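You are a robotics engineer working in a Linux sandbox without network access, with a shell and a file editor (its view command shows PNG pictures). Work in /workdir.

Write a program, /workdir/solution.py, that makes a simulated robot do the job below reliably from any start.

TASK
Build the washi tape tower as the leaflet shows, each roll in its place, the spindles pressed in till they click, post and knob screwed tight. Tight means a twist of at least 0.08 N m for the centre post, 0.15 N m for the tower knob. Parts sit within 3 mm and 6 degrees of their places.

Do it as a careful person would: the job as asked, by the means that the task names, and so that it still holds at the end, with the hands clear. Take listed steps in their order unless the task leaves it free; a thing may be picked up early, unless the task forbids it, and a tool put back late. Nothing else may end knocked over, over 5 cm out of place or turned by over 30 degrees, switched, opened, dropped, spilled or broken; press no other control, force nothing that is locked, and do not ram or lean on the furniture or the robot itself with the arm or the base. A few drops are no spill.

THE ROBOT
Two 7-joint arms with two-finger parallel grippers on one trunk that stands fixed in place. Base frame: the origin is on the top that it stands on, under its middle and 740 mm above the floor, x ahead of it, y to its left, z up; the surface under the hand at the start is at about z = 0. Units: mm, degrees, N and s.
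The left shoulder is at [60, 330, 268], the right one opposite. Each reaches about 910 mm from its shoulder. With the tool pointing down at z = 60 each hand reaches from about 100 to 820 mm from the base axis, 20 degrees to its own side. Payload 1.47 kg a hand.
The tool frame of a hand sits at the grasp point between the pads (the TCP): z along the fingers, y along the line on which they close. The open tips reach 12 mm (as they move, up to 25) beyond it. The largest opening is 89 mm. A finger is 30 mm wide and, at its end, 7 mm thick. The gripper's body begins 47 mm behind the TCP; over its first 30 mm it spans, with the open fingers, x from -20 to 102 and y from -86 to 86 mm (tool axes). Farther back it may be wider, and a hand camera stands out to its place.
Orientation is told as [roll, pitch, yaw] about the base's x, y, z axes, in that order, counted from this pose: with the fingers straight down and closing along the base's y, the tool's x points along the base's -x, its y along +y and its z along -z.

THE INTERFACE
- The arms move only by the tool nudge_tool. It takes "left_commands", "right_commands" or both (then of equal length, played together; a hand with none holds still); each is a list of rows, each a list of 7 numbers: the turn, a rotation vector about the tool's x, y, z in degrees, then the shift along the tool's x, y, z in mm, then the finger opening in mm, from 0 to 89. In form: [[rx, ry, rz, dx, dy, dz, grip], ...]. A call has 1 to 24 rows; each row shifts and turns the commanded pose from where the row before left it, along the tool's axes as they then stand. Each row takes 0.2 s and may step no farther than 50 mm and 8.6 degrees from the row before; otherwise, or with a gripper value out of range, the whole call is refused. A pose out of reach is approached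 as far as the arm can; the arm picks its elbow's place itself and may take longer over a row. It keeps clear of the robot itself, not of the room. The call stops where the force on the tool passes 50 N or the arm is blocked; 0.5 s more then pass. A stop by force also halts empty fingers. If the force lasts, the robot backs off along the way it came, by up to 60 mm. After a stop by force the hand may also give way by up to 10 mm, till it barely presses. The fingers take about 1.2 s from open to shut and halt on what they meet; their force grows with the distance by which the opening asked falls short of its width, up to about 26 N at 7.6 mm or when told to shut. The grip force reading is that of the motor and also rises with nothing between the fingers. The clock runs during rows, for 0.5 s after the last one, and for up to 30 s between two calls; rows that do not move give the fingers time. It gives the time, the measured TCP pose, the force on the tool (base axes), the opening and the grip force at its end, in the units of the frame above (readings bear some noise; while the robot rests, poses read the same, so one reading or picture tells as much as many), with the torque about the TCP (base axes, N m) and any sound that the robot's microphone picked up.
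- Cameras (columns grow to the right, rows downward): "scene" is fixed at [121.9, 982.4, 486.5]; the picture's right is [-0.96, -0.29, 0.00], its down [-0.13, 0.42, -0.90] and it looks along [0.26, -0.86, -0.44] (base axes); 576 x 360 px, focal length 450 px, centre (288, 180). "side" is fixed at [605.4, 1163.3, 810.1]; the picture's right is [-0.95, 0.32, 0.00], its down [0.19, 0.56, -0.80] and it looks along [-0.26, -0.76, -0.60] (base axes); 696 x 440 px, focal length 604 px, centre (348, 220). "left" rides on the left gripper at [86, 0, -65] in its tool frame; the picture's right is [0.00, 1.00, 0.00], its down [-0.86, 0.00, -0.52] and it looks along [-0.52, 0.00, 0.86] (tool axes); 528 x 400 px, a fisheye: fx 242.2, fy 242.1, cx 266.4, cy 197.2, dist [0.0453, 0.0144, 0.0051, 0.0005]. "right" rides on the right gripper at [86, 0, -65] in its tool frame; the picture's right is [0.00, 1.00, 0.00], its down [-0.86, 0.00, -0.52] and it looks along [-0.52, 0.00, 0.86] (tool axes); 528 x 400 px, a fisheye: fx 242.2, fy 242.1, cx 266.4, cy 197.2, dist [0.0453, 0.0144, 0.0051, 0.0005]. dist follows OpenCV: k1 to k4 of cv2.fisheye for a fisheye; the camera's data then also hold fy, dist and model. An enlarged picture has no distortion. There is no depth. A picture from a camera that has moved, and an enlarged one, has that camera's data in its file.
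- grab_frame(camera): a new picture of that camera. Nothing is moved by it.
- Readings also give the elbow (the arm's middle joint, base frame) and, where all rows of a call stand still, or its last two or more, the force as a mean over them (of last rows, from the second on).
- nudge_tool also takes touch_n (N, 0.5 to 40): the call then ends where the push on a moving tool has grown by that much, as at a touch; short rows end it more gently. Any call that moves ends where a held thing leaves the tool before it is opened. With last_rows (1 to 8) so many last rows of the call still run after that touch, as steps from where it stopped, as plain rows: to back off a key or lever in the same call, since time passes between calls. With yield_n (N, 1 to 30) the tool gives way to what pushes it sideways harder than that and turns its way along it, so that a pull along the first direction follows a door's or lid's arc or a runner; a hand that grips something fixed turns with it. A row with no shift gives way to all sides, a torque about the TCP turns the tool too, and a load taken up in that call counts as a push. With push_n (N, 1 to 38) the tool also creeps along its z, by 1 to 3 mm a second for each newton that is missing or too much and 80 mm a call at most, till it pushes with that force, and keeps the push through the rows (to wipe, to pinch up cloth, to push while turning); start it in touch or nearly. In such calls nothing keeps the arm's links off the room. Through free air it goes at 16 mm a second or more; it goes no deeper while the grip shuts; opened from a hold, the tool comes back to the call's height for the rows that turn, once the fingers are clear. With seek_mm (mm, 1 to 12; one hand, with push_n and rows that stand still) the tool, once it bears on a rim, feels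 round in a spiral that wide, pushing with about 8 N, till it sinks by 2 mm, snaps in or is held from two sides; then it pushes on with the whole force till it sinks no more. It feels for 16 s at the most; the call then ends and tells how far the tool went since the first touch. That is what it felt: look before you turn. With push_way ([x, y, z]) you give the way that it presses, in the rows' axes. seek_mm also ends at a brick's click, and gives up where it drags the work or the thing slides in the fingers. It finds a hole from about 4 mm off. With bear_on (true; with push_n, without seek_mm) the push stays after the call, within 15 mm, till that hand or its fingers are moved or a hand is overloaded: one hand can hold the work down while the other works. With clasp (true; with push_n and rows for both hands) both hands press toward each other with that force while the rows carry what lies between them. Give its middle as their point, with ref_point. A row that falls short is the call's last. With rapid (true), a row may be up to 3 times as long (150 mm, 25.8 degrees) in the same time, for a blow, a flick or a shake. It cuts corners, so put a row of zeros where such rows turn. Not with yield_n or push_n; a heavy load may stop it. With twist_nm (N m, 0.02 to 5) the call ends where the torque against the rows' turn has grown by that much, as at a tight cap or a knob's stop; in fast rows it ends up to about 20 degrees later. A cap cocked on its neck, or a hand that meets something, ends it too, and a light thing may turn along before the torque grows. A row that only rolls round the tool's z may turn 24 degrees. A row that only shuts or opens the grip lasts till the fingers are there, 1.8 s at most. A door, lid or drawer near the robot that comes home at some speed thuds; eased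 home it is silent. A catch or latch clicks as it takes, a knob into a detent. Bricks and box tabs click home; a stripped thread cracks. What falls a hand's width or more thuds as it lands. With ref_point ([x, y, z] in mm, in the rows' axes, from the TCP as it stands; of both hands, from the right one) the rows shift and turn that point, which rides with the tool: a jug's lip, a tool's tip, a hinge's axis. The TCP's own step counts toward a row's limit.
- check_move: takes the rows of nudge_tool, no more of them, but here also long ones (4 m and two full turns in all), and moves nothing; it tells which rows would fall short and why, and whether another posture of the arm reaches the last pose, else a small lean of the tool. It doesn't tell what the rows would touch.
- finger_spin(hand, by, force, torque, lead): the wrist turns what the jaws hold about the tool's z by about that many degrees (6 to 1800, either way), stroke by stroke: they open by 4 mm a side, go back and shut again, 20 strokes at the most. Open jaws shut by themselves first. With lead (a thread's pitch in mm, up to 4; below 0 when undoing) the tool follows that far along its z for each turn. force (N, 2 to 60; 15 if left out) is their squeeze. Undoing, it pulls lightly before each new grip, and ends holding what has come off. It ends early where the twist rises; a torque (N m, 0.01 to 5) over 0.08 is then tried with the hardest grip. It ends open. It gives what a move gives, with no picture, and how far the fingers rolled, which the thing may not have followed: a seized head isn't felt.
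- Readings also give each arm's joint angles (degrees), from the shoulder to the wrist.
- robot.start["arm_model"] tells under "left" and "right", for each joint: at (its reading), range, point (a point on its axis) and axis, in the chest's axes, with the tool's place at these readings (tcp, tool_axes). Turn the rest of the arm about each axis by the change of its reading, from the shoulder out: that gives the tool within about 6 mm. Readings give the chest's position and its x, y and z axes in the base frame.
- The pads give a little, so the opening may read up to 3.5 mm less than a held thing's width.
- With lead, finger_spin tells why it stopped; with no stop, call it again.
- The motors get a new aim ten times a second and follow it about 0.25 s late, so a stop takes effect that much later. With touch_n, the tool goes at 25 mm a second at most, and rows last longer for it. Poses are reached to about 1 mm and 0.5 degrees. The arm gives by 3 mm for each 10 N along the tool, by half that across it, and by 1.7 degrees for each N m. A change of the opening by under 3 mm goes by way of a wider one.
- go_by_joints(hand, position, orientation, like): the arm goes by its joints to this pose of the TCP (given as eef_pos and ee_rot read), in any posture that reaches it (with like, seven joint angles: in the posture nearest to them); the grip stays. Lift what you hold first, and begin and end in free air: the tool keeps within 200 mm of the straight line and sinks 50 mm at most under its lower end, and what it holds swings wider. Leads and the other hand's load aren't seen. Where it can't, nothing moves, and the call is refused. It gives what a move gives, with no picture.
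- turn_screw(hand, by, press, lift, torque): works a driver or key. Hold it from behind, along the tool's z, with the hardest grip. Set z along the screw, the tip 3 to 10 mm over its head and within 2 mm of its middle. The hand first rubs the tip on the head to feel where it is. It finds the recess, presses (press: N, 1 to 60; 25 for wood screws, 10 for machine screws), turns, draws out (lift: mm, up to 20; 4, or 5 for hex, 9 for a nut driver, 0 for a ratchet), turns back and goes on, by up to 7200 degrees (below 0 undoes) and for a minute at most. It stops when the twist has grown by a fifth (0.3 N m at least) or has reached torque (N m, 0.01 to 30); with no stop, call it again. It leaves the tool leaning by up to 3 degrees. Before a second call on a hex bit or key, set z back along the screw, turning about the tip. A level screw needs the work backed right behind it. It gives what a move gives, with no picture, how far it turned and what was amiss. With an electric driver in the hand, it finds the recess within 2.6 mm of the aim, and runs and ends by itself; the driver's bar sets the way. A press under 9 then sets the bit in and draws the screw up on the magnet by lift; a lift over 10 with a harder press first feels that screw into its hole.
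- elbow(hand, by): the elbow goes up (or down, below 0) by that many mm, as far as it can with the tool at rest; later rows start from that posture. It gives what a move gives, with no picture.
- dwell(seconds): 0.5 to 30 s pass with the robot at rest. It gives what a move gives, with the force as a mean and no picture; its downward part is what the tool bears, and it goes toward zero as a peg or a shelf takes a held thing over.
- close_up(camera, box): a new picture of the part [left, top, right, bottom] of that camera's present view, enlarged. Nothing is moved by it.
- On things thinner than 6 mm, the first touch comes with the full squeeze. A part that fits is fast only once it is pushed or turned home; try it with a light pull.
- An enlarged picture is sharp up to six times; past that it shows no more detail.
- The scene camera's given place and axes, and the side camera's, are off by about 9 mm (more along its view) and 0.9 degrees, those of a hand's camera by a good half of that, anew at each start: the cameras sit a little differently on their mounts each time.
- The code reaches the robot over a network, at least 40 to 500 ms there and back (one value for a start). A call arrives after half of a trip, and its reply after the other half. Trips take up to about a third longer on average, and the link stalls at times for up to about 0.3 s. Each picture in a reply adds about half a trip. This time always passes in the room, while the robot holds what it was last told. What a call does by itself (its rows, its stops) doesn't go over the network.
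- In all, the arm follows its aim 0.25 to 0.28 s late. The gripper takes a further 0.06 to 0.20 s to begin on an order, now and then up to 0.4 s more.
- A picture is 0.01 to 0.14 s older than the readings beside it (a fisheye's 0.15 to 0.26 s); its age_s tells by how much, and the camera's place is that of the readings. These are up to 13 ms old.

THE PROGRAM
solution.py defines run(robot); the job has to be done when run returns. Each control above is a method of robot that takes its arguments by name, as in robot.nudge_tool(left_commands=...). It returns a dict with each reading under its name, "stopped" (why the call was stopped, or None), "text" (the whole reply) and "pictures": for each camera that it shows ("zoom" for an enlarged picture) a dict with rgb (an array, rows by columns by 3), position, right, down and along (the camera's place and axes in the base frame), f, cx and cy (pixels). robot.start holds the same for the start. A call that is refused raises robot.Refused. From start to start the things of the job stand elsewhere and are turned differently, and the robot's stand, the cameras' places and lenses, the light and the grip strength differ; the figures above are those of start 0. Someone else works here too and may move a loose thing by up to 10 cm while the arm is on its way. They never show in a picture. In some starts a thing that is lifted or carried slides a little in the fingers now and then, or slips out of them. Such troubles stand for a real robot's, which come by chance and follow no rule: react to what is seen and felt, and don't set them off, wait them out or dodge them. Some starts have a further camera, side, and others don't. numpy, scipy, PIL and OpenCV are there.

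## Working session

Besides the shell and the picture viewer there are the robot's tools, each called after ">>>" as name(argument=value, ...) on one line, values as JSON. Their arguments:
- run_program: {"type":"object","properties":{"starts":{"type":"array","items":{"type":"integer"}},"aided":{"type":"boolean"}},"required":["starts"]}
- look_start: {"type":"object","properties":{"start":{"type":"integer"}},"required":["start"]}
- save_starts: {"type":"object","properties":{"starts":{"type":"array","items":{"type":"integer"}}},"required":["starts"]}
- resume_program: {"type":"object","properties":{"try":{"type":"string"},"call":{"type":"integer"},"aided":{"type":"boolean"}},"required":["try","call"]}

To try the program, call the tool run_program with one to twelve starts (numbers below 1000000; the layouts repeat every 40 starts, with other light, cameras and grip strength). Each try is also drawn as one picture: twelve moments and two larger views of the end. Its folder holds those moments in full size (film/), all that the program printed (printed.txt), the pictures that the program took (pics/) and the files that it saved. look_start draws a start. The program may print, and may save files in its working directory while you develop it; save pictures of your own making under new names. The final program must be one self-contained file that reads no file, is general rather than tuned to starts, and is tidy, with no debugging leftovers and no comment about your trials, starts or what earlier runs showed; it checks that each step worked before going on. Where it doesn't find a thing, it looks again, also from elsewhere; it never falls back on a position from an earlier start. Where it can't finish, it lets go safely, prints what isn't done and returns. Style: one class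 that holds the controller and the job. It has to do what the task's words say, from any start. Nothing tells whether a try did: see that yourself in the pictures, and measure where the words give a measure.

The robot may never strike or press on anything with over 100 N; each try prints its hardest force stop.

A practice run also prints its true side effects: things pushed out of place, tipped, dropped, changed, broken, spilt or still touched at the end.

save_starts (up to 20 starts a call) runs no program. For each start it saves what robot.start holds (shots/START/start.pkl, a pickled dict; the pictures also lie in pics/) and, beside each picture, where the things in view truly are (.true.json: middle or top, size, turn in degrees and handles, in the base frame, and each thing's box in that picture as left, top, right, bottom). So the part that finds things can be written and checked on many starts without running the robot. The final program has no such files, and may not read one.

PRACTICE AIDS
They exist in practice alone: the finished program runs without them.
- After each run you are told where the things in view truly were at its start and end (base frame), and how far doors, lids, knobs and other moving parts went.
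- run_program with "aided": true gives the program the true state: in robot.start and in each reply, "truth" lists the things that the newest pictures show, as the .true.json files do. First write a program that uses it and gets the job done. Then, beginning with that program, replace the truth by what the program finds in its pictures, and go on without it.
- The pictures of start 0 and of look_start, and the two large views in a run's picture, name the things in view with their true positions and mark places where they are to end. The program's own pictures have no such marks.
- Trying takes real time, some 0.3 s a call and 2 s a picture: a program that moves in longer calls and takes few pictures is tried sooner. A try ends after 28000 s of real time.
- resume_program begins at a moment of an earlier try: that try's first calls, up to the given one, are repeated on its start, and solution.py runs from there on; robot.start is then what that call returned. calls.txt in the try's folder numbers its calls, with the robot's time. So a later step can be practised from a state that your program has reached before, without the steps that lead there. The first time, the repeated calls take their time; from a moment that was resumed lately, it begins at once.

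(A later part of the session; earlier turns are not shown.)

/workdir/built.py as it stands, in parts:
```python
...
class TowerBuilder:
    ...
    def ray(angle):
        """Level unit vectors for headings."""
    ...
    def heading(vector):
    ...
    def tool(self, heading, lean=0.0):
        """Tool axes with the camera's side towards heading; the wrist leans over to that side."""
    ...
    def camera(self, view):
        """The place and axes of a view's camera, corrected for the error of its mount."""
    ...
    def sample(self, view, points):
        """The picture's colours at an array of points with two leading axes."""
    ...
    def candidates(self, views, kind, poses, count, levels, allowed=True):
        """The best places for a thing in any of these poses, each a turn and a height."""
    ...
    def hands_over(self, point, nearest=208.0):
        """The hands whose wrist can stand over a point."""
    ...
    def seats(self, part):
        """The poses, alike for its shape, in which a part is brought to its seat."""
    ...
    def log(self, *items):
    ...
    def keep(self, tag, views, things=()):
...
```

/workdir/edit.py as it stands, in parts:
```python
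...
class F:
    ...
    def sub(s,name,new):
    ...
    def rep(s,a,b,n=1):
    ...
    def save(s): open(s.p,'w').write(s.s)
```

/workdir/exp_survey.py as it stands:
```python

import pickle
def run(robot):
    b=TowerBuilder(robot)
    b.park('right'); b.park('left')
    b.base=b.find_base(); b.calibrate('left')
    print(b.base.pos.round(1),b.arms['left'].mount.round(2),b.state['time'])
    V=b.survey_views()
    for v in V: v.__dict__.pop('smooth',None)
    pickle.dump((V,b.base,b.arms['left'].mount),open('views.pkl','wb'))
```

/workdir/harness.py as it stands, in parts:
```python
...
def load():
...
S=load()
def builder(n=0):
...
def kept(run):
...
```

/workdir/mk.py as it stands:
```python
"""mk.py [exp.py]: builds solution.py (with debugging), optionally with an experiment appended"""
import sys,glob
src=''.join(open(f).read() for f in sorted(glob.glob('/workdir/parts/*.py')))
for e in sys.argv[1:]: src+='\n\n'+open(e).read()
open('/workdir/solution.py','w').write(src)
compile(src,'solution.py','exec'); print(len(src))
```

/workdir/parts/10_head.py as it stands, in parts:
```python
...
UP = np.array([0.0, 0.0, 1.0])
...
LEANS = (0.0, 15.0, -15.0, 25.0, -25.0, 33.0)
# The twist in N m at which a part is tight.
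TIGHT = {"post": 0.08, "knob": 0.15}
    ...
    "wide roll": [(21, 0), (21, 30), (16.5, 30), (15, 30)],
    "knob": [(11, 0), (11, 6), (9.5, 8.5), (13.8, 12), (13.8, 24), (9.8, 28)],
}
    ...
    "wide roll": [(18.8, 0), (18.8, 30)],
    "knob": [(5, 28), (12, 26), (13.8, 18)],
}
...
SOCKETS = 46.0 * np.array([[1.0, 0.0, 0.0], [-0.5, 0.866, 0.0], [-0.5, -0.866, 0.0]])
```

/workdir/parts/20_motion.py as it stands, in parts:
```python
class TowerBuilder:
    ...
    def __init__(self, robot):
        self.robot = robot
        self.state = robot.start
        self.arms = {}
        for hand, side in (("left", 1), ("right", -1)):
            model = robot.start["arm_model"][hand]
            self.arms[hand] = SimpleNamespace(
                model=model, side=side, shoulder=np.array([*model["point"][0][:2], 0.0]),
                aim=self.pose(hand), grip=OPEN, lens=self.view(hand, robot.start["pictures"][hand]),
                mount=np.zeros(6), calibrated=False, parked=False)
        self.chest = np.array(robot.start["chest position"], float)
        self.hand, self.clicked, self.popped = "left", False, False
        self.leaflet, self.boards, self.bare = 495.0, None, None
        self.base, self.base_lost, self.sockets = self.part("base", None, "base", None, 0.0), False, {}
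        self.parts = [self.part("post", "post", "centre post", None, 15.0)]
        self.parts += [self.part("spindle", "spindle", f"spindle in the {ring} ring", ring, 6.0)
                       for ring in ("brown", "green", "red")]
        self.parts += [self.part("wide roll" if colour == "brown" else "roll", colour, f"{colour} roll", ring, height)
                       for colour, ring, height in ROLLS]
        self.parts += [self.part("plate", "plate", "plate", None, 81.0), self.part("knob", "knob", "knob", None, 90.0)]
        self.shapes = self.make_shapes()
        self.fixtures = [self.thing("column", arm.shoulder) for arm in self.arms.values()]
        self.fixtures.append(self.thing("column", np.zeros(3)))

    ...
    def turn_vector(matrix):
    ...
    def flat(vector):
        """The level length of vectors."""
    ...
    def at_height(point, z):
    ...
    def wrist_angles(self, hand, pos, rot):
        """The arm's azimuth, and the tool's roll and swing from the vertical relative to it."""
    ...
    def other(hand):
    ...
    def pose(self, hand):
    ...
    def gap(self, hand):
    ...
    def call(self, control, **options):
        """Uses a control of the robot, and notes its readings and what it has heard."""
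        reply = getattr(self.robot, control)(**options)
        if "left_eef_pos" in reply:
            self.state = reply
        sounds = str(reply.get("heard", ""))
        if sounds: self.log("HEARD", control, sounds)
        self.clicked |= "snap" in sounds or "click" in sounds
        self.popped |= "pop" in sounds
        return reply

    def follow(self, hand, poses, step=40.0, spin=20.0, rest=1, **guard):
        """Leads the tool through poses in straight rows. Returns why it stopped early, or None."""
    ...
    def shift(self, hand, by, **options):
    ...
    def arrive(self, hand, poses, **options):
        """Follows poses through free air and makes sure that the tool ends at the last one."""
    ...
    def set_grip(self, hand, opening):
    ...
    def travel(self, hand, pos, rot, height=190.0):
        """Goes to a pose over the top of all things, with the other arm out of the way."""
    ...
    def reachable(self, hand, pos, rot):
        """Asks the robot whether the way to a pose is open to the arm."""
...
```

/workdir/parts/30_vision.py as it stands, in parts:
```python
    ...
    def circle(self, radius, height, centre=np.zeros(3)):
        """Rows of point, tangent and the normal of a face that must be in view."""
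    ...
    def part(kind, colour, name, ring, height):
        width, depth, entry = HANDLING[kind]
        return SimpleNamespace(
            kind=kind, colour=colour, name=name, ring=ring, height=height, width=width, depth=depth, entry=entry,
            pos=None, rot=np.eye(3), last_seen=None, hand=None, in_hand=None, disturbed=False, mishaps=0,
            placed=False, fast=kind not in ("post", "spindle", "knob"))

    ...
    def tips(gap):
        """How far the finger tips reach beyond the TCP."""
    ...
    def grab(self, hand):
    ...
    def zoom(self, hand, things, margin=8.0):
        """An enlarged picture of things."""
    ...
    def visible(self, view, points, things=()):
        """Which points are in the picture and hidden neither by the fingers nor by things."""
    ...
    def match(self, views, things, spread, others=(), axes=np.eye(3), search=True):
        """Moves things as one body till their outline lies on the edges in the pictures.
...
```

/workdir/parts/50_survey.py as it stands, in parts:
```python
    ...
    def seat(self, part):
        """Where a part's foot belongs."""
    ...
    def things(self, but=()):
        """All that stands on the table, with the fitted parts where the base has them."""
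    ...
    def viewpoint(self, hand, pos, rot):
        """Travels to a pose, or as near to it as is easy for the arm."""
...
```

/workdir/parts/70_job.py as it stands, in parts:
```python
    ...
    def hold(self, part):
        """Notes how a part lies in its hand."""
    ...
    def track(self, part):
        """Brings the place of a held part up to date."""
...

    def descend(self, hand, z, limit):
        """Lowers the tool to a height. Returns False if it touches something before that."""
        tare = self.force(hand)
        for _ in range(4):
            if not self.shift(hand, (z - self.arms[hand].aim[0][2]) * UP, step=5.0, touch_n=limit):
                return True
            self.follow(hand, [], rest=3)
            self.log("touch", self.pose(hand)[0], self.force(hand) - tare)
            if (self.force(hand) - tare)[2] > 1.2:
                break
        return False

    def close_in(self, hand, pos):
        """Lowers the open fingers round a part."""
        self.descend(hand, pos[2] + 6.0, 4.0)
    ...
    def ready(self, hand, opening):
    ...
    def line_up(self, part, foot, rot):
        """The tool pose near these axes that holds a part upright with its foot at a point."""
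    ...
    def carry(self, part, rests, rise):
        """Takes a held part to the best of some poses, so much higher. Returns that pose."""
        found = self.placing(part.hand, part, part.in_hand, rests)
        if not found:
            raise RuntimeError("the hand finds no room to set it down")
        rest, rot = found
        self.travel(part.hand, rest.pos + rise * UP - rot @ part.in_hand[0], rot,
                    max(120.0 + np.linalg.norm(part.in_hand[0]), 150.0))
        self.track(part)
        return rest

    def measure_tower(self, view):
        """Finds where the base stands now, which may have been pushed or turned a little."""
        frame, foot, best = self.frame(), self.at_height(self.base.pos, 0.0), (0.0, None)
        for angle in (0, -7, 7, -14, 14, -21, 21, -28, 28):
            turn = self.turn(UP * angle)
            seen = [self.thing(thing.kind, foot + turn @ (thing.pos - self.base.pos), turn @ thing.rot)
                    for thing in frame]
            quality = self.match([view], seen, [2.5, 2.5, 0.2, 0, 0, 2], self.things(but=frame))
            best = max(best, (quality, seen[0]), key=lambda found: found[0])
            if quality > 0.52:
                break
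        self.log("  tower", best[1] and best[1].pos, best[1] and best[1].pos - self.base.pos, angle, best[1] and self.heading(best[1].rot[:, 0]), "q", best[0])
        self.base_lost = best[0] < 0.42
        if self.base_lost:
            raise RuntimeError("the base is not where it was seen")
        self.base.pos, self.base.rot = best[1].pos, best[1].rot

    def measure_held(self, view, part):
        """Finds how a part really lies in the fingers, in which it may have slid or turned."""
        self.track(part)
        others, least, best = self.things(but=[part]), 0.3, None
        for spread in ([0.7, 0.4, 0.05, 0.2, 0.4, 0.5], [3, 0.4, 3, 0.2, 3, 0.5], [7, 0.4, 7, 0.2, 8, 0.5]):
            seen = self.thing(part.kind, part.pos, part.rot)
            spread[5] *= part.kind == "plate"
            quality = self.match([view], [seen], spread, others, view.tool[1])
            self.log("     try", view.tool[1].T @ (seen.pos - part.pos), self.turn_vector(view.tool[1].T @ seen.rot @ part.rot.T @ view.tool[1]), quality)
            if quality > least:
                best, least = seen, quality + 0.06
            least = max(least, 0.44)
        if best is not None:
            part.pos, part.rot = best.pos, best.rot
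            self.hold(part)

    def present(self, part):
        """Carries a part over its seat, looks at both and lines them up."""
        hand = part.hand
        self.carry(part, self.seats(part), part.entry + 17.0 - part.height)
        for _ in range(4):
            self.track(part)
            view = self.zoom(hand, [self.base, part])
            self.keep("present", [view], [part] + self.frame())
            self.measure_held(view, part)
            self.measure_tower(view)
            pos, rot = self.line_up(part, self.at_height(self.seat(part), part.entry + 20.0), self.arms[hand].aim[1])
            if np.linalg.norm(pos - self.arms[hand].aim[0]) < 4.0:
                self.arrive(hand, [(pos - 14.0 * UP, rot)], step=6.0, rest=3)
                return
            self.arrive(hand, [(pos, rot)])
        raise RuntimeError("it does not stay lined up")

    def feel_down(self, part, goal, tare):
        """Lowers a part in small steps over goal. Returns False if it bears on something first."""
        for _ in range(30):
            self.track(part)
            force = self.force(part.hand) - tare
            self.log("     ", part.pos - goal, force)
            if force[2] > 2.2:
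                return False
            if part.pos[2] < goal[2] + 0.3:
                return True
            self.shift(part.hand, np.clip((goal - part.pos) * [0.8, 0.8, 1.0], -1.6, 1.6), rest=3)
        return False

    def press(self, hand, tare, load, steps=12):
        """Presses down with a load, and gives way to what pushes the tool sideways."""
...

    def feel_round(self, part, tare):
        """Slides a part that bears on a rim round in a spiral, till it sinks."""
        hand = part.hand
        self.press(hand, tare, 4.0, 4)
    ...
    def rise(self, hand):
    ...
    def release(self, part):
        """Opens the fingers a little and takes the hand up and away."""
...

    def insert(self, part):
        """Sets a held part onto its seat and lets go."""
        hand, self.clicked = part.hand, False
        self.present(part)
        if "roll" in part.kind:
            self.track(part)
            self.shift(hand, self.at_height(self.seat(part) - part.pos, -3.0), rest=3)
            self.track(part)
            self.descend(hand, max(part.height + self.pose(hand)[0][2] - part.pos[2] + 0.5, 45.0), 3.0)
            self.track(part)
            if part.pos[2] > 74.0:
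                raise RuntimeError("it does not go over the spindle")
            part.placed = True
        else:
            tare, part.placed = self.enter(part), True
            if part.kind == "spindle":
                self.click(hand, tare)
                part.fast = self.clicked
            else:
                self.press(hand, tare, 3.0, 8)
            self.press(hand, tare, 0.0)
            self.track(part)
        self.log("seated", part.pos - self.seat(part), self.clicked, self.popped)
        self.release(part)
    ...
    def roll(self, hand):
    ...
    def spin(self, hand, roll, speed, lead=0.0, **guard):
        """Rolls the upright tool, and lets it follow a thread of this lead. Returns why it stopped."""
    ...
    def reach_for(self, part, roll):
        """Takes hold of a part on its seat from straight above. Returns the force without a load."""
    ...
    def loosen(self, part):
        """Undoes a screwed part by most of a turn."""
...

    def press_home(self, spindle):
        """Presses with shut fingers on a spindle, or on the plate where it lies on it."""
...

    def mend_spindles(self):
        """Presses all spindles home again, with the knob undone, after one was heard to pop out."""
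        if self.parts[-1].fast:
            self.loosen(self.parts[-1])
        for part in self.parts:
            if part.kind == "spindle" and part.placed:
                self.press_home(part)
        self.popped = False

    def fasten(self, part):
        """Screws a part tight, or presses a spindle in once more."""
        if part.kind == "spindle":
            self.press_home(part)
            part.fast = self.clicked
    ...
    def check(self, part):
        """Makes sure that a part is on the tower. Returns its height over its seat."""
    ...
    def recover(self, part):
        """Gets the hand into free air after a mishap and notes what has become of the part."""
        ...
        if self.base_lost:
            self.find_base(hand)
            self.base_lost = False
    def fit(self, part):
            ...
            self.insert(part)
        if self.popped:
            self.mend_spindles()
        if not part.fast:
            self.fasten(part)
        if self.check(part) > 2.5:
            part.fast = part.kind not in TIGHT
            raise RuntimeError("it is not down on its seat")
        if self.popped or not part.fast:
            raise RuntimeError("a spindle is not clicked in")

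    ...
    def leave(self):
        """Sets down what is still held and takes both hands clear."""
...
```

```bash
cd /workdir && cat > t11.py <<'E'
from harness import *
from scipy.optimize import minimize
data=[]
for run in ('020_start1','020_start3','020_start8','017_start0','017_start3','017_start4','017_start2'):
    K=kept(run)
    for tag in ('pick','present','inspect'):
        ks=[k for k in K if k['tag']==tag and k['things'][0].kind=='knob']
        if not ks or (tag=='inspect' and run[:3]=='020' and run!='020_start1'): continue
        k=ks[0] if tag!='inspect' else (ks[1] if run=='020_start1' else ks[-1])
        b=builder(0); b.log=lambda *a:None
        for h in b.arms: b.arms[h].mount=k['mount'][h]
        pos=k['things'][0].pos.copy()
        if tag=='inspect': pos=k['things'][1].pos+90*S.UP
        data.append((run,tag,b,k['views'][0],pos))
def score(b,v,foot,circles):
    eye=b.camera(v)[0]; s=[]
    for r,z,half in circles:
        ang=b.heading(eye-foot)+np.linspace(-half,half,50)
        P=foot+r*b.ray(ang)+z*S.UP; T=b.ray(ang+90); A=np.cross(P-eye,T); A/=np.linalg.norm(A,axis=1,keepdims=True)
        c=b.sample(v,np.stack([P-.3*A,P+.3*A],1)); ch=np.linalg.norm(c[:,0]-c[:,1],axis=1)/(c.mean((1,2))+25)
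        s.append((ch/(ch+.2)).mean())
    return np.array(s)
def circ(p): return [(p[0],0,75),(p[1],p[2],75),(p[1],p[3],180),(p[4],p[5],180)]
for run,tag,b,v,pos in data:
    best=None
    rng=np.random.default_rng(0)
    for i in range(25):
        x0=np.r_[0,0,10.9,13.7,13.5,25,9.5,29]+rng.normal(size=8)*[.7,.4,.1,.1,.7,.7,.2,.7]
        f=lambda x:-score(b,v,pos+[x[0],x[1],0],circ(x[2:])).sum()
        r=minimize(f,x0,method='Nelder-Mead',options=dict(initial_simplex=np.vstack([x0,x0+.3*np.eye(8)]),maxfev=500,xatol=.02,fatol=.002))
        if best is None or r.fun<best.fun: best=r
    print(run,tag,(v.tool[1].T@[*best.x[:2],0])[:2].round(2),best.x[2:].round(2),score(b,v,pos+[*best.x[:2],0],circ(best.x[2:])).round(2),flush=True)
E
time python3 t11.py
```

```text
020_start1 pick [0.88 0.14] [10.9  13.85 13.48 24.41  9.81 29.61] [0.7  0.63 0.66 0.57]
020_start1 present [0.71 0.42] [10.38 13.61 13.5  25.66  9.87 29.  ] [0.62 0.54 0.63 0.69]
020_start1 inspect [-0.01 -0.03] [10.72 13.65 13.37 26.02  9.77 29.72] [0.69 0.63 0.53 0.56]
020_start3 pick [1.26 0.06] [11.43 13.84 14.16 25.1   9.44 29.2 ] [0.6  0.71 0.74 0.7 ]
020_start3 present [ 0.85 -0.35] [10.63 13.56 13.59 25.8   9.9  29.1 ] [0.78 0.57 0.59 0.7 ]
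020_start8 pick [ 1.11 -0.05] [11.45 13.91 14.13 25.    9.41 29.22] [0.6  0.73 0.72 0.72]
020_start8 present [0.92 0.75] [10.72 13.61 13.28 25.47  9.87 28.74] [0.74 0.58 0.58 0.7 ]
017_start0 pick [0.84 0.07] [11.68 13.61 12.98 25.33  9.41 28.73] [0.61 0.71 0.72 0.75]
017_start0 present [0.79 0.46] [10.44 13.63 13.7  25.75  9.91 29.14] [0.69 0.53 0.59 0.64]
017_start0 inspect [0.03 0.02] [12.39 13.82 13.64 24.47  9.5  28.27] [0.54 0.66 0.55 0.66]
017_start3 pick [1.24 0.09] [11.31 13.81 14.1  25.02  9.41 29.16] [0.6  0.72 0.74 0.7 ]
017_start3 present [ 1.07 -0.58] [10.56 13.59 13.73 25.8   9.85 29.09] [0.78 0.59 0.56 0.69]
017_start3 inspect [-0.42 -0.05] [12.62 13.95 13.29 23.15  9.52 27.82] [0.54 0.67 0.55 0.66]
017_start4 pick [ 0.97 -0.05] [10.77 13.61 13.43 25.74  9.43 29.05] [0.77 0.66 0.7  0.63]
017_start4 present [ 1.29 -1.28] [10.45 13.64 13.56 25.69  9.88 29.06] [0.73 0.62 0.6  0.72]
017_start4 inspect [-0.49 -0.11] [10.06 13.94 13.04 24.02  9.81 29.14] [0.49 0.62 0.69 0.61]
017_start2 pick [1.28 0.08] [11.3  13.71 14.08 24.95  9.34 29.3 ] [0.65 0.65 0.68 0.65]
017_start2 present [-0.25  0.04] [10.33 13.53 13.57 25.69  9.85 29.05] [0.67 0.57 0.62 0.68]
017_start2 inspect [ 1.11 -0.64] [10.13 13.6  14.2  25.16  9.98 29.7 ] [0.48 0.57 0.61 0.53]
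real	4m6.983s
user	4m6.121s
sys	0m0.729s
```

```bash
cd /workdir && cp -r parts parts_v3 && python3 - <<'E'
import json,glob,pickle
t=json.load(open(glob.glob('shots/5/pics/*scene*.true.json')[0]))
print(t.keys()); 
for x in t['things'][:20]: print(x)
for n in range(28):
    s=pickle.load(open(f'shots/{n}/start.pkl','rb')); print(n,s['left_eef_pos'],s['right_eef_pos'],[x['centre'] for f in glob.glob(f'shots/{n}/pics/*.true.json') for x in json.load(open(f))['things'] if 'base' in x['name']][:1])
E
grep -n "truth" exp1.py exp2.py exp_survey.py | head
```

```text
dict_keys(['time_s', 'things'])
{'name': 'tape tower base', 'centre': [377.0, 236.0, 13.0], 'size': [148.0, 148.0, 25.0], 'yaw': -86.0, 'tilt': 0, 'foot_top_z': [0.0, 25.0], 'box': [256, 151, 311, 199]}
{'name': 'three-armed plate', 'centre': [136.0, -23.0, 5.0], 'size': [119.0, 103.0, 9.0], 'yaw': 23.0, 'tilt': 0, 'foot_top_z': [0.0, 9.0], 'box': [261, 288, 315, 341]}
{'name': 'maple washi roll', 'centre': [316.0, 394.0, 8.0], 'size': [42.0, 42.0, 15.0], 'yaw': 61.0, 'tilt': 0, 'foot_top_z': [0.0, 15.0], 'box': [221, 145, 236, 161]}
{'name': 'striped washi roll', 'centre': [251.0, 310.0, 8.0], 'size': [42.0, 42.0, 15.0], 'yaw': -120.0, 'tilt': 0, 'foot_top_z': [0.0, 15.0], 'box': [221, 176, 237, 193]}
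{'name': 'daisy washi roll', 'centre': [255.0, 484.0, 8.0], 'size': [42.0, 42.0, 15.0], 'yaw': -180.0, 'tilt': 0, 'foot_top_z': [0.0, 15.0], 'box': [183, 139, 199, 154]}
{'name': 'spotted washi roll', 'centre': [357.0, 476.0, 8.0], 'size': [42.0, 42.0, 15.0], 'yaw': -100.0, 'tilt': 0, 'foot_top_z': [0.0, 15.0], 'box': [214, 122, 229, 137]}
{'name': 'fern washi roll', 'centre': [404.0, 552.0, 8.0], 'size': [42.0, 42.0, 15.0], 'yaw': 8.0, 'tilt': 0, 'foot_top_z': [0.0, 15.0], 'box': [211, 101, 225, 115]}
{'name': 'striped washi roll', 'centre': [254.0, 215.0, 8.0], 'size': [42.0, 42.0, 15.0], 'yaw': 96.0, 'tilt': 0, 'foot_top_z': [0.0, 15.0], 'box': [245, 198, 262, 215]}
{'name': 'starry washi roll', 'centre': [450.0, 417.0, 8.0], 'size': [42.0, 42.0, 15.0], 'yaw': -55.0, 'tilt': 0, 'foot_top_z': [0.0, 15.0], 'box': [251, 117, 266, 131]}
{'name': 'spotted washi roll', 'centre': [242.0, 380.0, 8.0], 'size': [42.0, 42.0, 15.0], 'yaw': 168.0, 'tilt': 0, 'foot_top_z': [0.0, 15.0], 'box': [202, 163, 218, 178]}
{'name': 'maple washi roll', 'centre': [135.0, 474.0, 15.0], 'size': [42.0, 42.0, 30.0], 'yaw': 58.0, 'tilt': 0, 'foot_top_z': [0.0, 30.0]}
{'name': 'fern washi roll', 'centre': [316.0, 552.0, 8.0], 'size': [42.0, 42.0, 15.0], 'yaw': -134.0, 'tilt': 0, 'foot_top_z': [0.0, 15.0], 'box': [187, 116, 202, 130]}
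{'name': 'starry washi roll', 'centre': [530.0, 519.0, 8.0], 'size': [42.0, 42.0, 15.0], 'yaw': -70.0, 'tilt': 0, 'foot_top_z': [0.0, 15.0], 'box': [249, 88, 263, 100]}
{'name': 'centre post', 'centre': [353.0, 64.0, 46.0], 'size': [16.0, 16.0, 84.0], 'yaw': -76.0, 'tilt': 0, 'foot_top_z': [4.0, 88.0], 'box': [321, 203, 330, 222]}
{'name': 'tape spindle', 'centre': [179.0, 327.0, 41.0], 'size': [26.0, 26.0, 83.0], 'yaw': 5.0, 'tilt': 0, 'foot_top_z': [0.0, 83.0], 'box': [193, 178, 209, 202]}
{'name': 'tape spindle', 'centre': [493.0, 24.0, 41.0], 'size': [26.0, 26.0, 83.0], 'yaw': 109.0, 'tilt': 0, 'foot_top_z': [0.0, 83.0], 'box': [366, 180, 382, 203]}
0 [349.7, 365.4, 347.2] [389.1, 44.4, 297.6] [[368.0, 117.0, 13.0]]
1 [68.0, 730.5, 254.0] [460.0, 49.6, 243.6] [[230.0, 383.0, 13.0]]
2 [68.1, 730.6, 309.8] [389.6, 40.7, 331.4] [[425.0, 412.0, 13.0]]
3 [374.9, 271.4, 313.0] [383.4, -78.4, 314.0] [[386.0, 15.0, 13.0]]
4 [432.0, 473.3, 302.4] [462.7, -8.9, 321.6] [[408.0, 86.0, 13.0]]
5 [437.5, 468.3, 266.8] [462.8, 4.0, 312.8] [[377.0, 236.0, 13.0]]
6 [400.3, 232.5, 290.7] [378.5, -100.1, 310.5] [[284.0, -8.0, 13.0]]
7 [382.7, 372.4, 306.1] [462.6, -8.6, 247.6] [[405.0, 22.0, 13.0]]
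8 [368.7, 131.6, 303.9] [415.2, -204.5, 276.3] [[295.0, -43.0, 13.0]]
9 [68.5, 730.3, 348.0] [460.8, 43.1, 252.9] [[408.0, 333.0, 13.0]]
10 [385.0, 495.6, 319.9] [383.6, 77.9, 317.7] [[408.0, 294.0, 13.0]]
11 [454.9, 485.3, 264.9] [462.3, 19.2, 339.0] [[429.0, 50.0, 13.0]]
12 [438.3, 467.3, 274.9] [385.4, 69.5, 312.9] [[403.0, 285.0, 13.0]]
13 [391.6, 246.3, 307.7] [381.4, -89.0, 337.7] [[366.0, -54.0, 13.0]]
14 [386.8, 309.6, 294.2] [549.3, -330.0, 216.1] [[315.0, -52.0, 13.0]]
15 [376.8, 268.9, 336.9] [461.6, -35.2, 252.9] [[386.0, 15.0, 13.0]]
16 [439.6, 478.5, 279.4] [461.6, 33.0, 259.2] [[456.0, 41.0, 13.0]]
17 [405.7, 222.7, 296.0] [378.6, -100.3, 344.7] [[401.0, 1.0, 13.0]]
18 [386.3, 511.4, 343.5] [521.5, 19.7, 261.2] [[336.0, 165.0, 13.0]]
19 [439.0, 466.5, 278.9] [462.7, 14.3, 251.8] [[388.0, -42.0, 13.0]]
20 [384.5, 319.0, 303.6] [462.1, -23.8, 245.6] [[374.0, 104.0, 13.0]]
21 [419.8, 323.5, 282.8] [458.2, -65.5, 257.9] [[335.0, 22.0, 13.0]]
22 [462.1, 421.5, 333.2] [462.4, -17.8, 268.0] [[409.0, 13.0, 13.0]]
23 [441.3, 305.8, 241.3] [386.9, -59.6, 297.2] [[390.0, -39.0, 13.0]]
24 [391.7, 246.2, 281.8] [373.7, -117.2, 323.0] [[423.0, 1.0, 13.0]]
25 [392.9, 373.2, 277.1] [390.5, -30.6, 314.2] [[387.0, 82.0, 13.0]]
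26 [424.4, 345.2, 252.4] [460.0, -51.4, 270.4] [[291.0, 35.0, 13.0]]
27 [406.9, 496.4, 265.2] [389.8, -39.1, 338.6] [[333.0, 21.0, 13.0]]
exp1.py:3:    def truth(tag):
exp1.py:6:        for t in r.get("truth", []):
exp1.py:13:    truth("start")
exp1.py:27:        truth(stroke)
exp1.py:33:    truth("snug")
exp1.py:40:        truth(f"{load} {limit}")
exp1.py:42:    truth("end")
```

```bash
cd /workdir && cat > /tmp/e.py <<'E'
from edit import F
F('10_head.py').rep('''    "knob": [(11, 0), (11, 6), (9.5, 8.5), (13.8, 12), (13.8, 24), (9.8, 28)],''','''    "knob": [(10.7, 0), (10.7, 9.5), (13.65, 13.6), (13.65, 25.5), (9.6, 29.1)],''').rep(
'''[(5, 28), (12, 26), (13.8, 18)]''','''[(5, 29.1), (12, 27), (13.7, 19)]''').rep(
'''        self.hand, self.clicked, self.popped = "left", False, False''','''        self.hand, self.clicks = "left", 0''').rep(
'''# The twist in N m''','''# The offsets, as length and heading, at which a part is tried on its hole one after the other.
PROBES = [(0.0, 0)] * 2 + [(1.1, heading) for heading in (0, 180, 60, 240, 120, 300)] + [
    (2.0, heading) for heading in range(0, 1800, 150)]
# The twist in N m''').save()
F('20_motion.py').rep('''        self.clicked |= "snap" in sounds or "click" in sounds
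        self.popped |= "pop" in sounds
''','''        self.clicks += sounds.count("snap") + sounds.count("click") - sounds.count("pop")
''').rep('''"""Uses a control of the robot, and notes its readings and what it has heard."""''','''"""Uses a control of the robot, notes its readings and counts the spindles that click in or pop out."""''').save()
F('30_vision.py').rep('''fast=kind not in ("post", "spindle", "knob"))''','''fast=kind not in TIGHT)''').save()
F('50_survey.py').sub('find_base','''
    def tell_rings(self, view, base, built):
        """Tells the sockets apart by the colours of their rings. Returns False if these are not plain to see."""
        tints = []
        for socket in SOCKETS:
            points = base.pos + self.circle(23.6, 15.0, socket)[:, :3] @ base.rot.T
            points = points[self.visible(view, points, built)]
            if len(points) > 5:
                red, green, _ = np.median(self.sample(view, points[None])[0], 0) + 10.0
                tints.append(np.log(red / green))
        if len(tints) < 3 or np.diff(np.sort(tints)).min() < 0.15:
            return False
        self.sockets = dict(zip(("green", "brown", "red"), np.argsort(tints)))
        return True

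    def find_base(self, hand):
        """Looks for the base till one picture shows it clearly."""
        middle = self.heading(self.base.rot[:, 0])
        poses = [(self.turn(UP * (middle + angle)), 0.0) for angle in range(-60, 60, 6)]
        stands = [(330, 120, 90), (330, 330, -90), (330, 0, -90), (330, 480, 90),
                  (330, -100, 90), (330, 600, -90), (400, 200, 0), (400, -100, 0)]
        if self.base.pos is not None:
            stands = [(*(self.base.pos - 40.0 * self.ray(heading))[:2], heading) for heading in (-90, 0, 70)] + stands
        for x, y, heading in stands:
            if not self.viewpoint(hand, np.array([x, y, 320.0]), self.tool(heading)):
                continue
            base = self.candidates([self.grab(hand)], "base", poses, 1, {})[0]
            view = self.zoom(hand, [base], 15.0)
            built = [self.thing(part.kind, base.pos + base.rot @ socket + part.height * UP)
                     for part in self.parts if part.placed
                     for socket in (SOCKETS if part.ring else np.zeros((1, 3)))]
            quality = self.match([view], [base], [4, 4, 0.5 if self.arms[hand].calibrated else 6, 0, 0, 2], built)
            self.log("base", base.pos, base.score, quality)
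            if quality > 0.5 and (self.parts[4].placed or self.tell_rings(view, base, built)):
                self.base.pos, self.base.rot = self.at_height(base.pos, 0.0), base.rot
                return
        raise RuntimeError("the base is not to be seen")
''').save()
f=F('70_job.py')
f.sub('descend','''
    def descend(self, hand, z, limit):
        """Lowers the tool to a height. Returns False if it touches something before that."""
        tare = self.force(hand)
        for _ in range(4):
            before = self.pose(hand)[0][2]
            if not self.shift(hand, (z - self.arms[hand].aim[0][2]) * UP, step=5.0, touch_n=limit):
                return True
            self.follow(hand, [], rest=3)
            self.log("touch", self.pose(hand)[0], self.force(hand) - tare)
            if (self.force(hand) - tare)[2] > 1.2 or self.pose(hand)[0][2] > before - 0.4:
                break
        return False
''')
f.rep("max(120.0 + np.linalg.norm(part.in_hand[0]), 150.0))","130.0 + np.linalg.norm(part.in_hand[0]))")
f.sub('measure_tower','''
    def measure_tower(self, view):
        """Finds where the base stands now, which may have been pushed a little or turned."""
        frame, foot, best = self.frame(), self.at_height(self.base.pos, 0.0), (0.0, None)
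        for angle in sorted(range(-56, 57, 7), key=abs):
            turn = self.turn(UP * angle)
            seen = [self.thing(thing.kind, foot + turn @ (thing.pos - self.base.pos), turn @ thing.rot)
                    for thing in frame]
            quality = self.match([view], seen, [2.5, 2.5, 0.2, 0, 0, 2], self.things(but=frame))
            best = max(best, (quality, seen[0]), key=lambda found: found[0])
            if quality > 0.52:
                break
        self.log("  tower", best[1] and best[1].pos, best[1] and best[1].pos - self.base.pos, angle, best[1] and self.heading(best[1].rot[:, 0]), "q", best[0])
        self.base_lost = best[0] < 0.42
        if self.base_lost:
            raise RuntimeError("the base is not where it was seen")
        self.base.pos, self.base.rot = best[1].pos, best[1].rot
        if not self.parts[1].placed:
            self.tell_rings(view, self.base, self.things(but=[self.base]))
''')
f.sub('measure_held','''
    def measure_held(self, view, part):
        """Finds how a part really lies in the fingers, in which it may have slid or turned."""
        self.track(part)
        others, least, best = self.things(but=[part]), 0.3, None
        guesses = [(0.0, [0.7, 0.4, 0.05, 0.2, 0.4])] + [(drop, [2, 0.4, 3, 0.2, 3]) for drop in (0.0, 7.0, 14.0, 21.0)]
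        for drop, spread in guesses + [(4.0, [7, 0.4, 7, 0.2, 8])]:
            seen = self.thing(part.kind, part.pos - drop * UP, part.rot)
            quality = self.match([view], [seen], [*spread, 0.5 * (part.kind == "plate")], others, view.tool[1])
            self.log("     try", view.tool[1].T @ (seen.pos - part.pos), self.turn_vector(view.tool[1].T @ seen.rot @ part.rot.T @ view.tool[1]), quality)
            if quality > least:
                best, least = seen, quality + 0.06
            least = max(least, 0.44)
        if best is not None:
            if np.linalg.norm(best.pos - part.pos) > 2.5: self.log("SLID", view.tool[1].T @ (best.pos - part.pos), least)
            part.pos, part.rot = best.pos, best.rot
            self.hold(part)
''')
f.sub('present','''
    def present(self, part):
        """Carries a part over its seat, looks at both and lines them up. Returns the force without a load."""
        hand = part.hand
        self.carry(part, self.seats(part), part.entry + 28.0 - part.height)
        for _ in range(4):
            self.track(part)
            view = self.zoom(hand, [self.base, part])
            self.keep("present", [view], [part] + self.frame())
            self.measure_held(view, part)
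            self.measure_tower(view)
            now, rot = self.arms[hand].aim
            pos, rot = self.line_up(part, self.at_height(self.seat(part), part.entry + 28.0), rot)
            self.arrive(hand, [(pos, rot)], rest=3)
            if np.linalg.norm(pos - now) < 4.0:
                tare = self.force(hand)
                self.descend(hand, pos[2] - 23.0, 3.0)
                return tare
        raise RuntimeError("it does not stay lined up")
''')
f.sub('feel_down','''
    def feel_down(self, part, goal, tare, step=1.6):
        """Lowers a part step by step to goal, giving way sideways. Returns False if it bears on something first."""
        for _ in range(30):
            self.track(part)
            force = self.force(part.hand) - tare
            self.log("     ", part.pos - goal, force)
            if force[2] > 2.2:
                return False
            if part.pos[2] < goal[2] + 0.4:
                return True
            if self.flat(force) > 1.0:
                goal = goal + self.at_height(0.2 * force, 0.0)
            way = np.clip((goal - part.pos) * [0.8, 0.8, 1.0], [-1.6, -1.6, -step], 1.6)
            self.shift(part.hand, way, rest=3)
        return False
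''')
f.sub('feel_round','')
f.sub('enter','''
    def enter(self, part, tare):
        """Brings a part into its hole or onto its pins; where it bears on a rim, tries again beside it."""
        hand, floor = part.hand, 85.0 if part.kind == "plate" else part.entry - 3.0
        for length, heading in PROBES:
            goal = self.at_height(self.seat(part) + length * self.ray(heading), floor)
            if self.force(hand)[2] > tare[2] + 1.2:
                self.shift(hand, 3.0 * UP, rest=0)
                lifted = self.at_height(goal, part.pos[2] + 2.5)
                self.follow(hand, [self.line_up(part, lifted, self.arms[hand].aim[1])], rest=3)
            if self.feel_down(part, goal, tare) or part.pos[2] < floor + 1.2:
                return
            view = self.zoom(hand, [self.base, part])
            self.keep("contact", [view], [part] + self.frame())
            self.measure_held(view, part)
            if part.pos[2] < floor - 1.0:
                return
            self.measure_tower(view)
            self.log("contact", length, heading, part.pos - self.seat(part), part.entry - part.height)
        raise RuntimeError("it does not go in")
''')
f.sub('insert','''
    def insert(self, part):
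        """Sets a held part onto its seat and lets go."""
        hand, tare = part.hand, self.present(part)
        if "roll" in part.kind:
            if self.feel_down(part, self.at_height(self.seat(part), 75.0), tare, 3.5):
                lowest = max(part.height + 0.5, 45.0 + part.pos[2] - self.pose(hand)[0][2])
                self.feel_down(part, self.at_height(self.seat(part), lowest), tare, 9.0)
            if part.pos[2] > 76.0:
                raise RuntimeError("it does not go over the spindle")
            part.placed = True
        else:
            self.enter(part, tare)
            part.placed = True
            for load in (5.0, 9.0, 14.0) if part.kind == "spindle" else (3.0,):
                self.press(hand, tare, load)
                if not self.loose_spindles():
                    break
            self.press(hand, tare, 0.0)
        self.log("seated", part.pos - self.seat(part), self.loose_spindles())
        self.release(part)
''')
f.sub('click','''
    def spindles(self):
        return [part for part in self.parts if part.kind == "spindle" and part.placed]

    def loose_spindles(self):
        """How many of the spindles in the base have not been heard to click in."""
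        return max(len(self.spindles()) - self.clicks, 0)
''')
f.rep(', self.clicked, self.popped)',', self.loose_spindles())',0)
f.sub('press_home','''
    def press_home(self, spindle, load):
        """Presses with shut fingers on a spindle, or on the plate where it lies on it."""
        for hand, about in ((hand, about) for hand in self.hands_over(self.base.pos) for about in (0.0, 180.0)):
            out = self.seat(spindle) - self.base.pos
            rot = self.tool(self.heading(out) + about)
            pos = self.at_height(self.base.pos + 0.9 * out, 93.0 + self.tips(0.0))
            if abs(self.wrist_angles(hand, pos, rot)[1]) < 150.0 and self.reachable(hand, pos, rot):
                break
        else:
            raise RuntimeError("no hand can get straight over a spindle")
        self.ready(hand, 0.0)
        before = self.seat(spindle)
        self.travel(hand, pos + 42.0 * UP, rot, 160.0)
        self.measure_tower(self.zoom(hand, self.frame()))
        self.arrive(hand, [(self.at_height(pos + self.seat(spindle) - before, pos[2] + 10.0), rot)], rest=3)
        tare = self.force(hand)
        self.descend(hand, pos[2], 3.0)
        self.press(hand, tare, load)
        self.press(hand, tare, 0.0, 4)
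        self.rise(hand)
''')
f.sub('mend_spindles','''
    def mend_spindles(self):
        """Presses on the spindles in turn, with the knob undone and harder each round, till all have clicked in."""
        if self.parts[-1].fast:
            self.loosen(self.parts[-1])
        for load in (5.0, 9.0, 14.0):
            for spindle in sorted(self.spindles(), key=lambda part: self.flat(self.seat(part) - self.pose(self.hand)[0])):
                self.press_home(spindle, load)
                self.log("pressed", spindle.name, load, self.loose_spindles())
                if not self.loose_spindles():
                    return
        raise RuntimeError("a spindle does not click in")
''')
f.sub('fasten','')
f.rep('''        if self.popped:
            self.mend_spindles()
        if not part.fast:
            self.fasten(part)
''','''        if self.loose_spindles():
            self.check(part)
            self.mend_spindles()
        if not part.fast:
            self.screw(part)
            self.release(part)
''').rep('''        if self.popped or not part.fast:
            raise RuntimeError("a spindle is not clicked in")''','''        if self.loose_spindles():
            raise RuntimeError("a spindle has popped out")''')
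f.save()
E
python3 /tmp/e.py && grep -n "clicked\|popped" parts/*.py
cat > exp4.py <<'E'
class Experiment(TowerBuilder):
    def truth(self):
        out = []
        for t in self.call("grab_frame", camera=self.hand).get("truth", []):
            if any(w in t["name"] for w in ("tower base", "post", "plate", "knob")) or ("spindle" in t["name"] and self.flat(np.array(t["centre"]) - self.base.pos) < 60):
                out.append(f'{t["name"].split()[-1][:4]} {t["yaw"]:.0f}/{t["tilt"]}')
        return " ".join(sorted(out))

    def twist(self, hand, n=5):
        return np.mean([self.call("nudge_tool", **{hand + "_commands": [[0.0] * 6 + [self.arms[hand].grip]]})[hand + "_moment"][2] for _ in range(n)])

    def screw(self, part):
        tare, hand = self.reach_for(part, 140.0), part.hand
        z = self.pose(hand)[0][2]
        zero = None
        for stroke in range(14):
            self.press(hand, tare, 5.0)
            before = self.roll(hand)
            stopped = self.spin(hand, -140.0, 5.0, 1.0, twist_nm=0.06)
            self.log("stroke", stroke, before - self.roll(hand), bool(stopped), self.pose(hand)[0], z, self.force(hand) - tare, self.loose_spindles(), self.truth())
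            z += (self.roll(hand) - before) / 360.0
            self.base.pos = self.at_height(self.pose(hand)[0], 0.0)
            self.follow(hand, [(self.pose(hand)[0], self.arms[hand].aim[1])], rest=0)
            self.set_grip(hand, part.width + 9.0)
            self.spin(hand, 140.0, 20.0)
            self.shift(hand, (z - self.pose(hand)[0][2]) * UP, rest=3)
            tare = self.force(hand)
            if stopped:
                zero = self.twist(hand, 8)
            self.set_grip(hand, 0.0)
            self.follow(hand, [], rest=3)
            if stopped:
                target = self.post_target if part.kind == "post" else 0.25
                extra = 0
                for step in range(22):
                    self.press(hand, tare, 10.0, 4)
                    self.spin(hand, self.roll(hand) - 2.5, 1.0)
                    self.follow(hand, [], rest=2)
                    twist = self.twist(hand) - zero
                    self.log("TIGHT", part.kind, step, "twist", twist, self.force(hand) - tare, self.pose(hand)[0], "loose", self.loose_spindles(), self.truth())
                    extra += self.loose_spindles() > 0
                    if twist > target or extra > 3 or (step == 4 and twist < 0.03):
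                        break
                if twist > 0.05:
                    self.press(hand, tare, 0.0)
                    part.fast = True
                    return
        raise RuntimeError("it does not get tight")

    def persist(self, step, part):
        for part.mishaps in range(3):
            try:
                if part.mishaps:
                    self.recover(part)
                return step(part)
            except (RuntimeError, self.robot.Refused) as mishap:
                print(f"{part.name}: {mishap}")
                self.log("TROUBLE", part.name, mishap, self.pose(self.hand)[0], self.gap(self.hand), self.loose_spindles())
                if part.kind == "knob" and part.fast and not part.mishaps and self.loose_spindles():
                    for spindle in self.spindles():
                        self.press_home(spindle, 12.0)
                        self.log("pressed under tight knob", self.loose_spindles(), self.truth())
                if part.kind == "knob" and part.fast and part.mishaps:
                    return
        raise LookupError(f"the step with the {part.name} keeps failing")

    def survey(self):
        super().survey()
        self.post_target = 0.10 if int(self.robot.start["left_eef_pos"][0] * 10) % 2 else 0.25
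        self.log("post target", self.post_target)
        self.parts_all = self.parts

    def build(self):
        try:
            self.persist(self.prepare, self.base)
            for part in self.parts:
                if "roll" not in part.kind:
                    self.persist(self.fit, part)
        except LookupError as reason:
            print(reason)
        self.leave()

    def seek(self, part):
        raise LookupError("lost " + part.name)


def run(robot):
    Experiment(robot).build()
E
python3 mk.py exp4.py; python3 -c "
import pickle
for n in (1,2,6,7,8,9,10,11): print(n,int(pickle.load(open(f'shots/{n}/start.pkl','rb'))['left_eef_pos'][0]*10)%2)"
```

```text
86064
1 0
2 1
6 1
7 1
8 1
9 1
10 0
11 1
Traceback (most recent call last):
  File "/tmp/e.py", line 3, in <module>
    '''[(5, 28), (12, 26), (13.8, 18)]''','''[(5, 29.1), (12, 27), (13.7, 19)]''').rep(
                                                                                   ~~~^
    '''        self.hand, self.clicked, self.popped = "left", False, False''','''        self.hand, self.clicks = "left", 0''').rep(
    ^^^^^^^^^^^^^^^^^^^^^^^^^^^^^^^^^^^^^^^^^^^^^^^^^^^^^^^^^^^^^^^^^^^^^^^^^^^^^^^^^^^^^^^^^^^^^^^^^^^^^^^^^^^^^^^^^^^^^^^^^^^
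  File "/workdir/edit.py", line 9, in rep
    assert s.s.count(a)>=1,a
           ^^^^^^^^^^^^^^^
AssertionError:         self.hand, self.clicked, self.popped = "left", False, False
```

```bash
cd /workdir && python3 - <<'E'
s=open('/tmp/e.py').read()
a="""'''        self.hand, self.clicked, self.popped = "left", False, False''','''        self.hand, self.clicks = "left", 0''').rep(\n"""
s=s.replace(a,'')
s=s.replace("F('20_motion.py').rep(","F('20_motion.py').rep(\n"+a)
open('/tmp/e.py','w').write(s)
E
PYTHONPATH=. python3 /tmp/e.py && grep -n "clicked\|popped" parts/*.py; sed -i 's/0.10 if int(self.robot.start\["left_eef_pos"\]\[0\] \* 10) % 2 else 0.25/0.10 if int(self.robot.start["left_eef_pos"][1]) % 2 else 0.25/' exp4.py; python3 mk.py exp4.py; python3 -c "
import pickle
for n in (1,2,6,7,8,9,10,11,12,13): print(n,int(pickle.load(open(f'shots/{n}/start.pkl','rb'))['left_eef_pos'][1])%2)"; sed -n '/def fit/,/def persist/p' solution.py
```

```text
parts/70_job.py:379:        """Presses on the spindles in turn, with the knob undone and harder each round, till all have clicked in."""
parts/70_job.py:450:            raise RuntimeError("a spindle has popped out")
86435
1 0
2 0
6 0
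7 0
8 1
9 0
10 1
11 1
12 1
13 0
    def fit(self, part):
        """Does one step of the leaflet, or what is left of it, and checks it."""
        if part.hand and part.mishaps % 2 == 0:
            self.put_down(part, self.stands(part))
        if not part.placed and part.pos is None:
            self.seek(part)
        if not part.placed:
            if not part.hand:
                self.take(part)
            self.insert(part)
        if self.loose_spindles():
            self.check(part)
            self.mend_spindles()
        if not part.fast:
            self.screw(part)
            self.release(part)
        if self.check(part) > 2.5:
            part.fast = part.kind not in TIGHT
            raise RuntimeError("it is not down on its seat")
        if self.loose_spindles():
            raise RuntimeError("a spindle has popped out")

    def persist(self, step, part):
```

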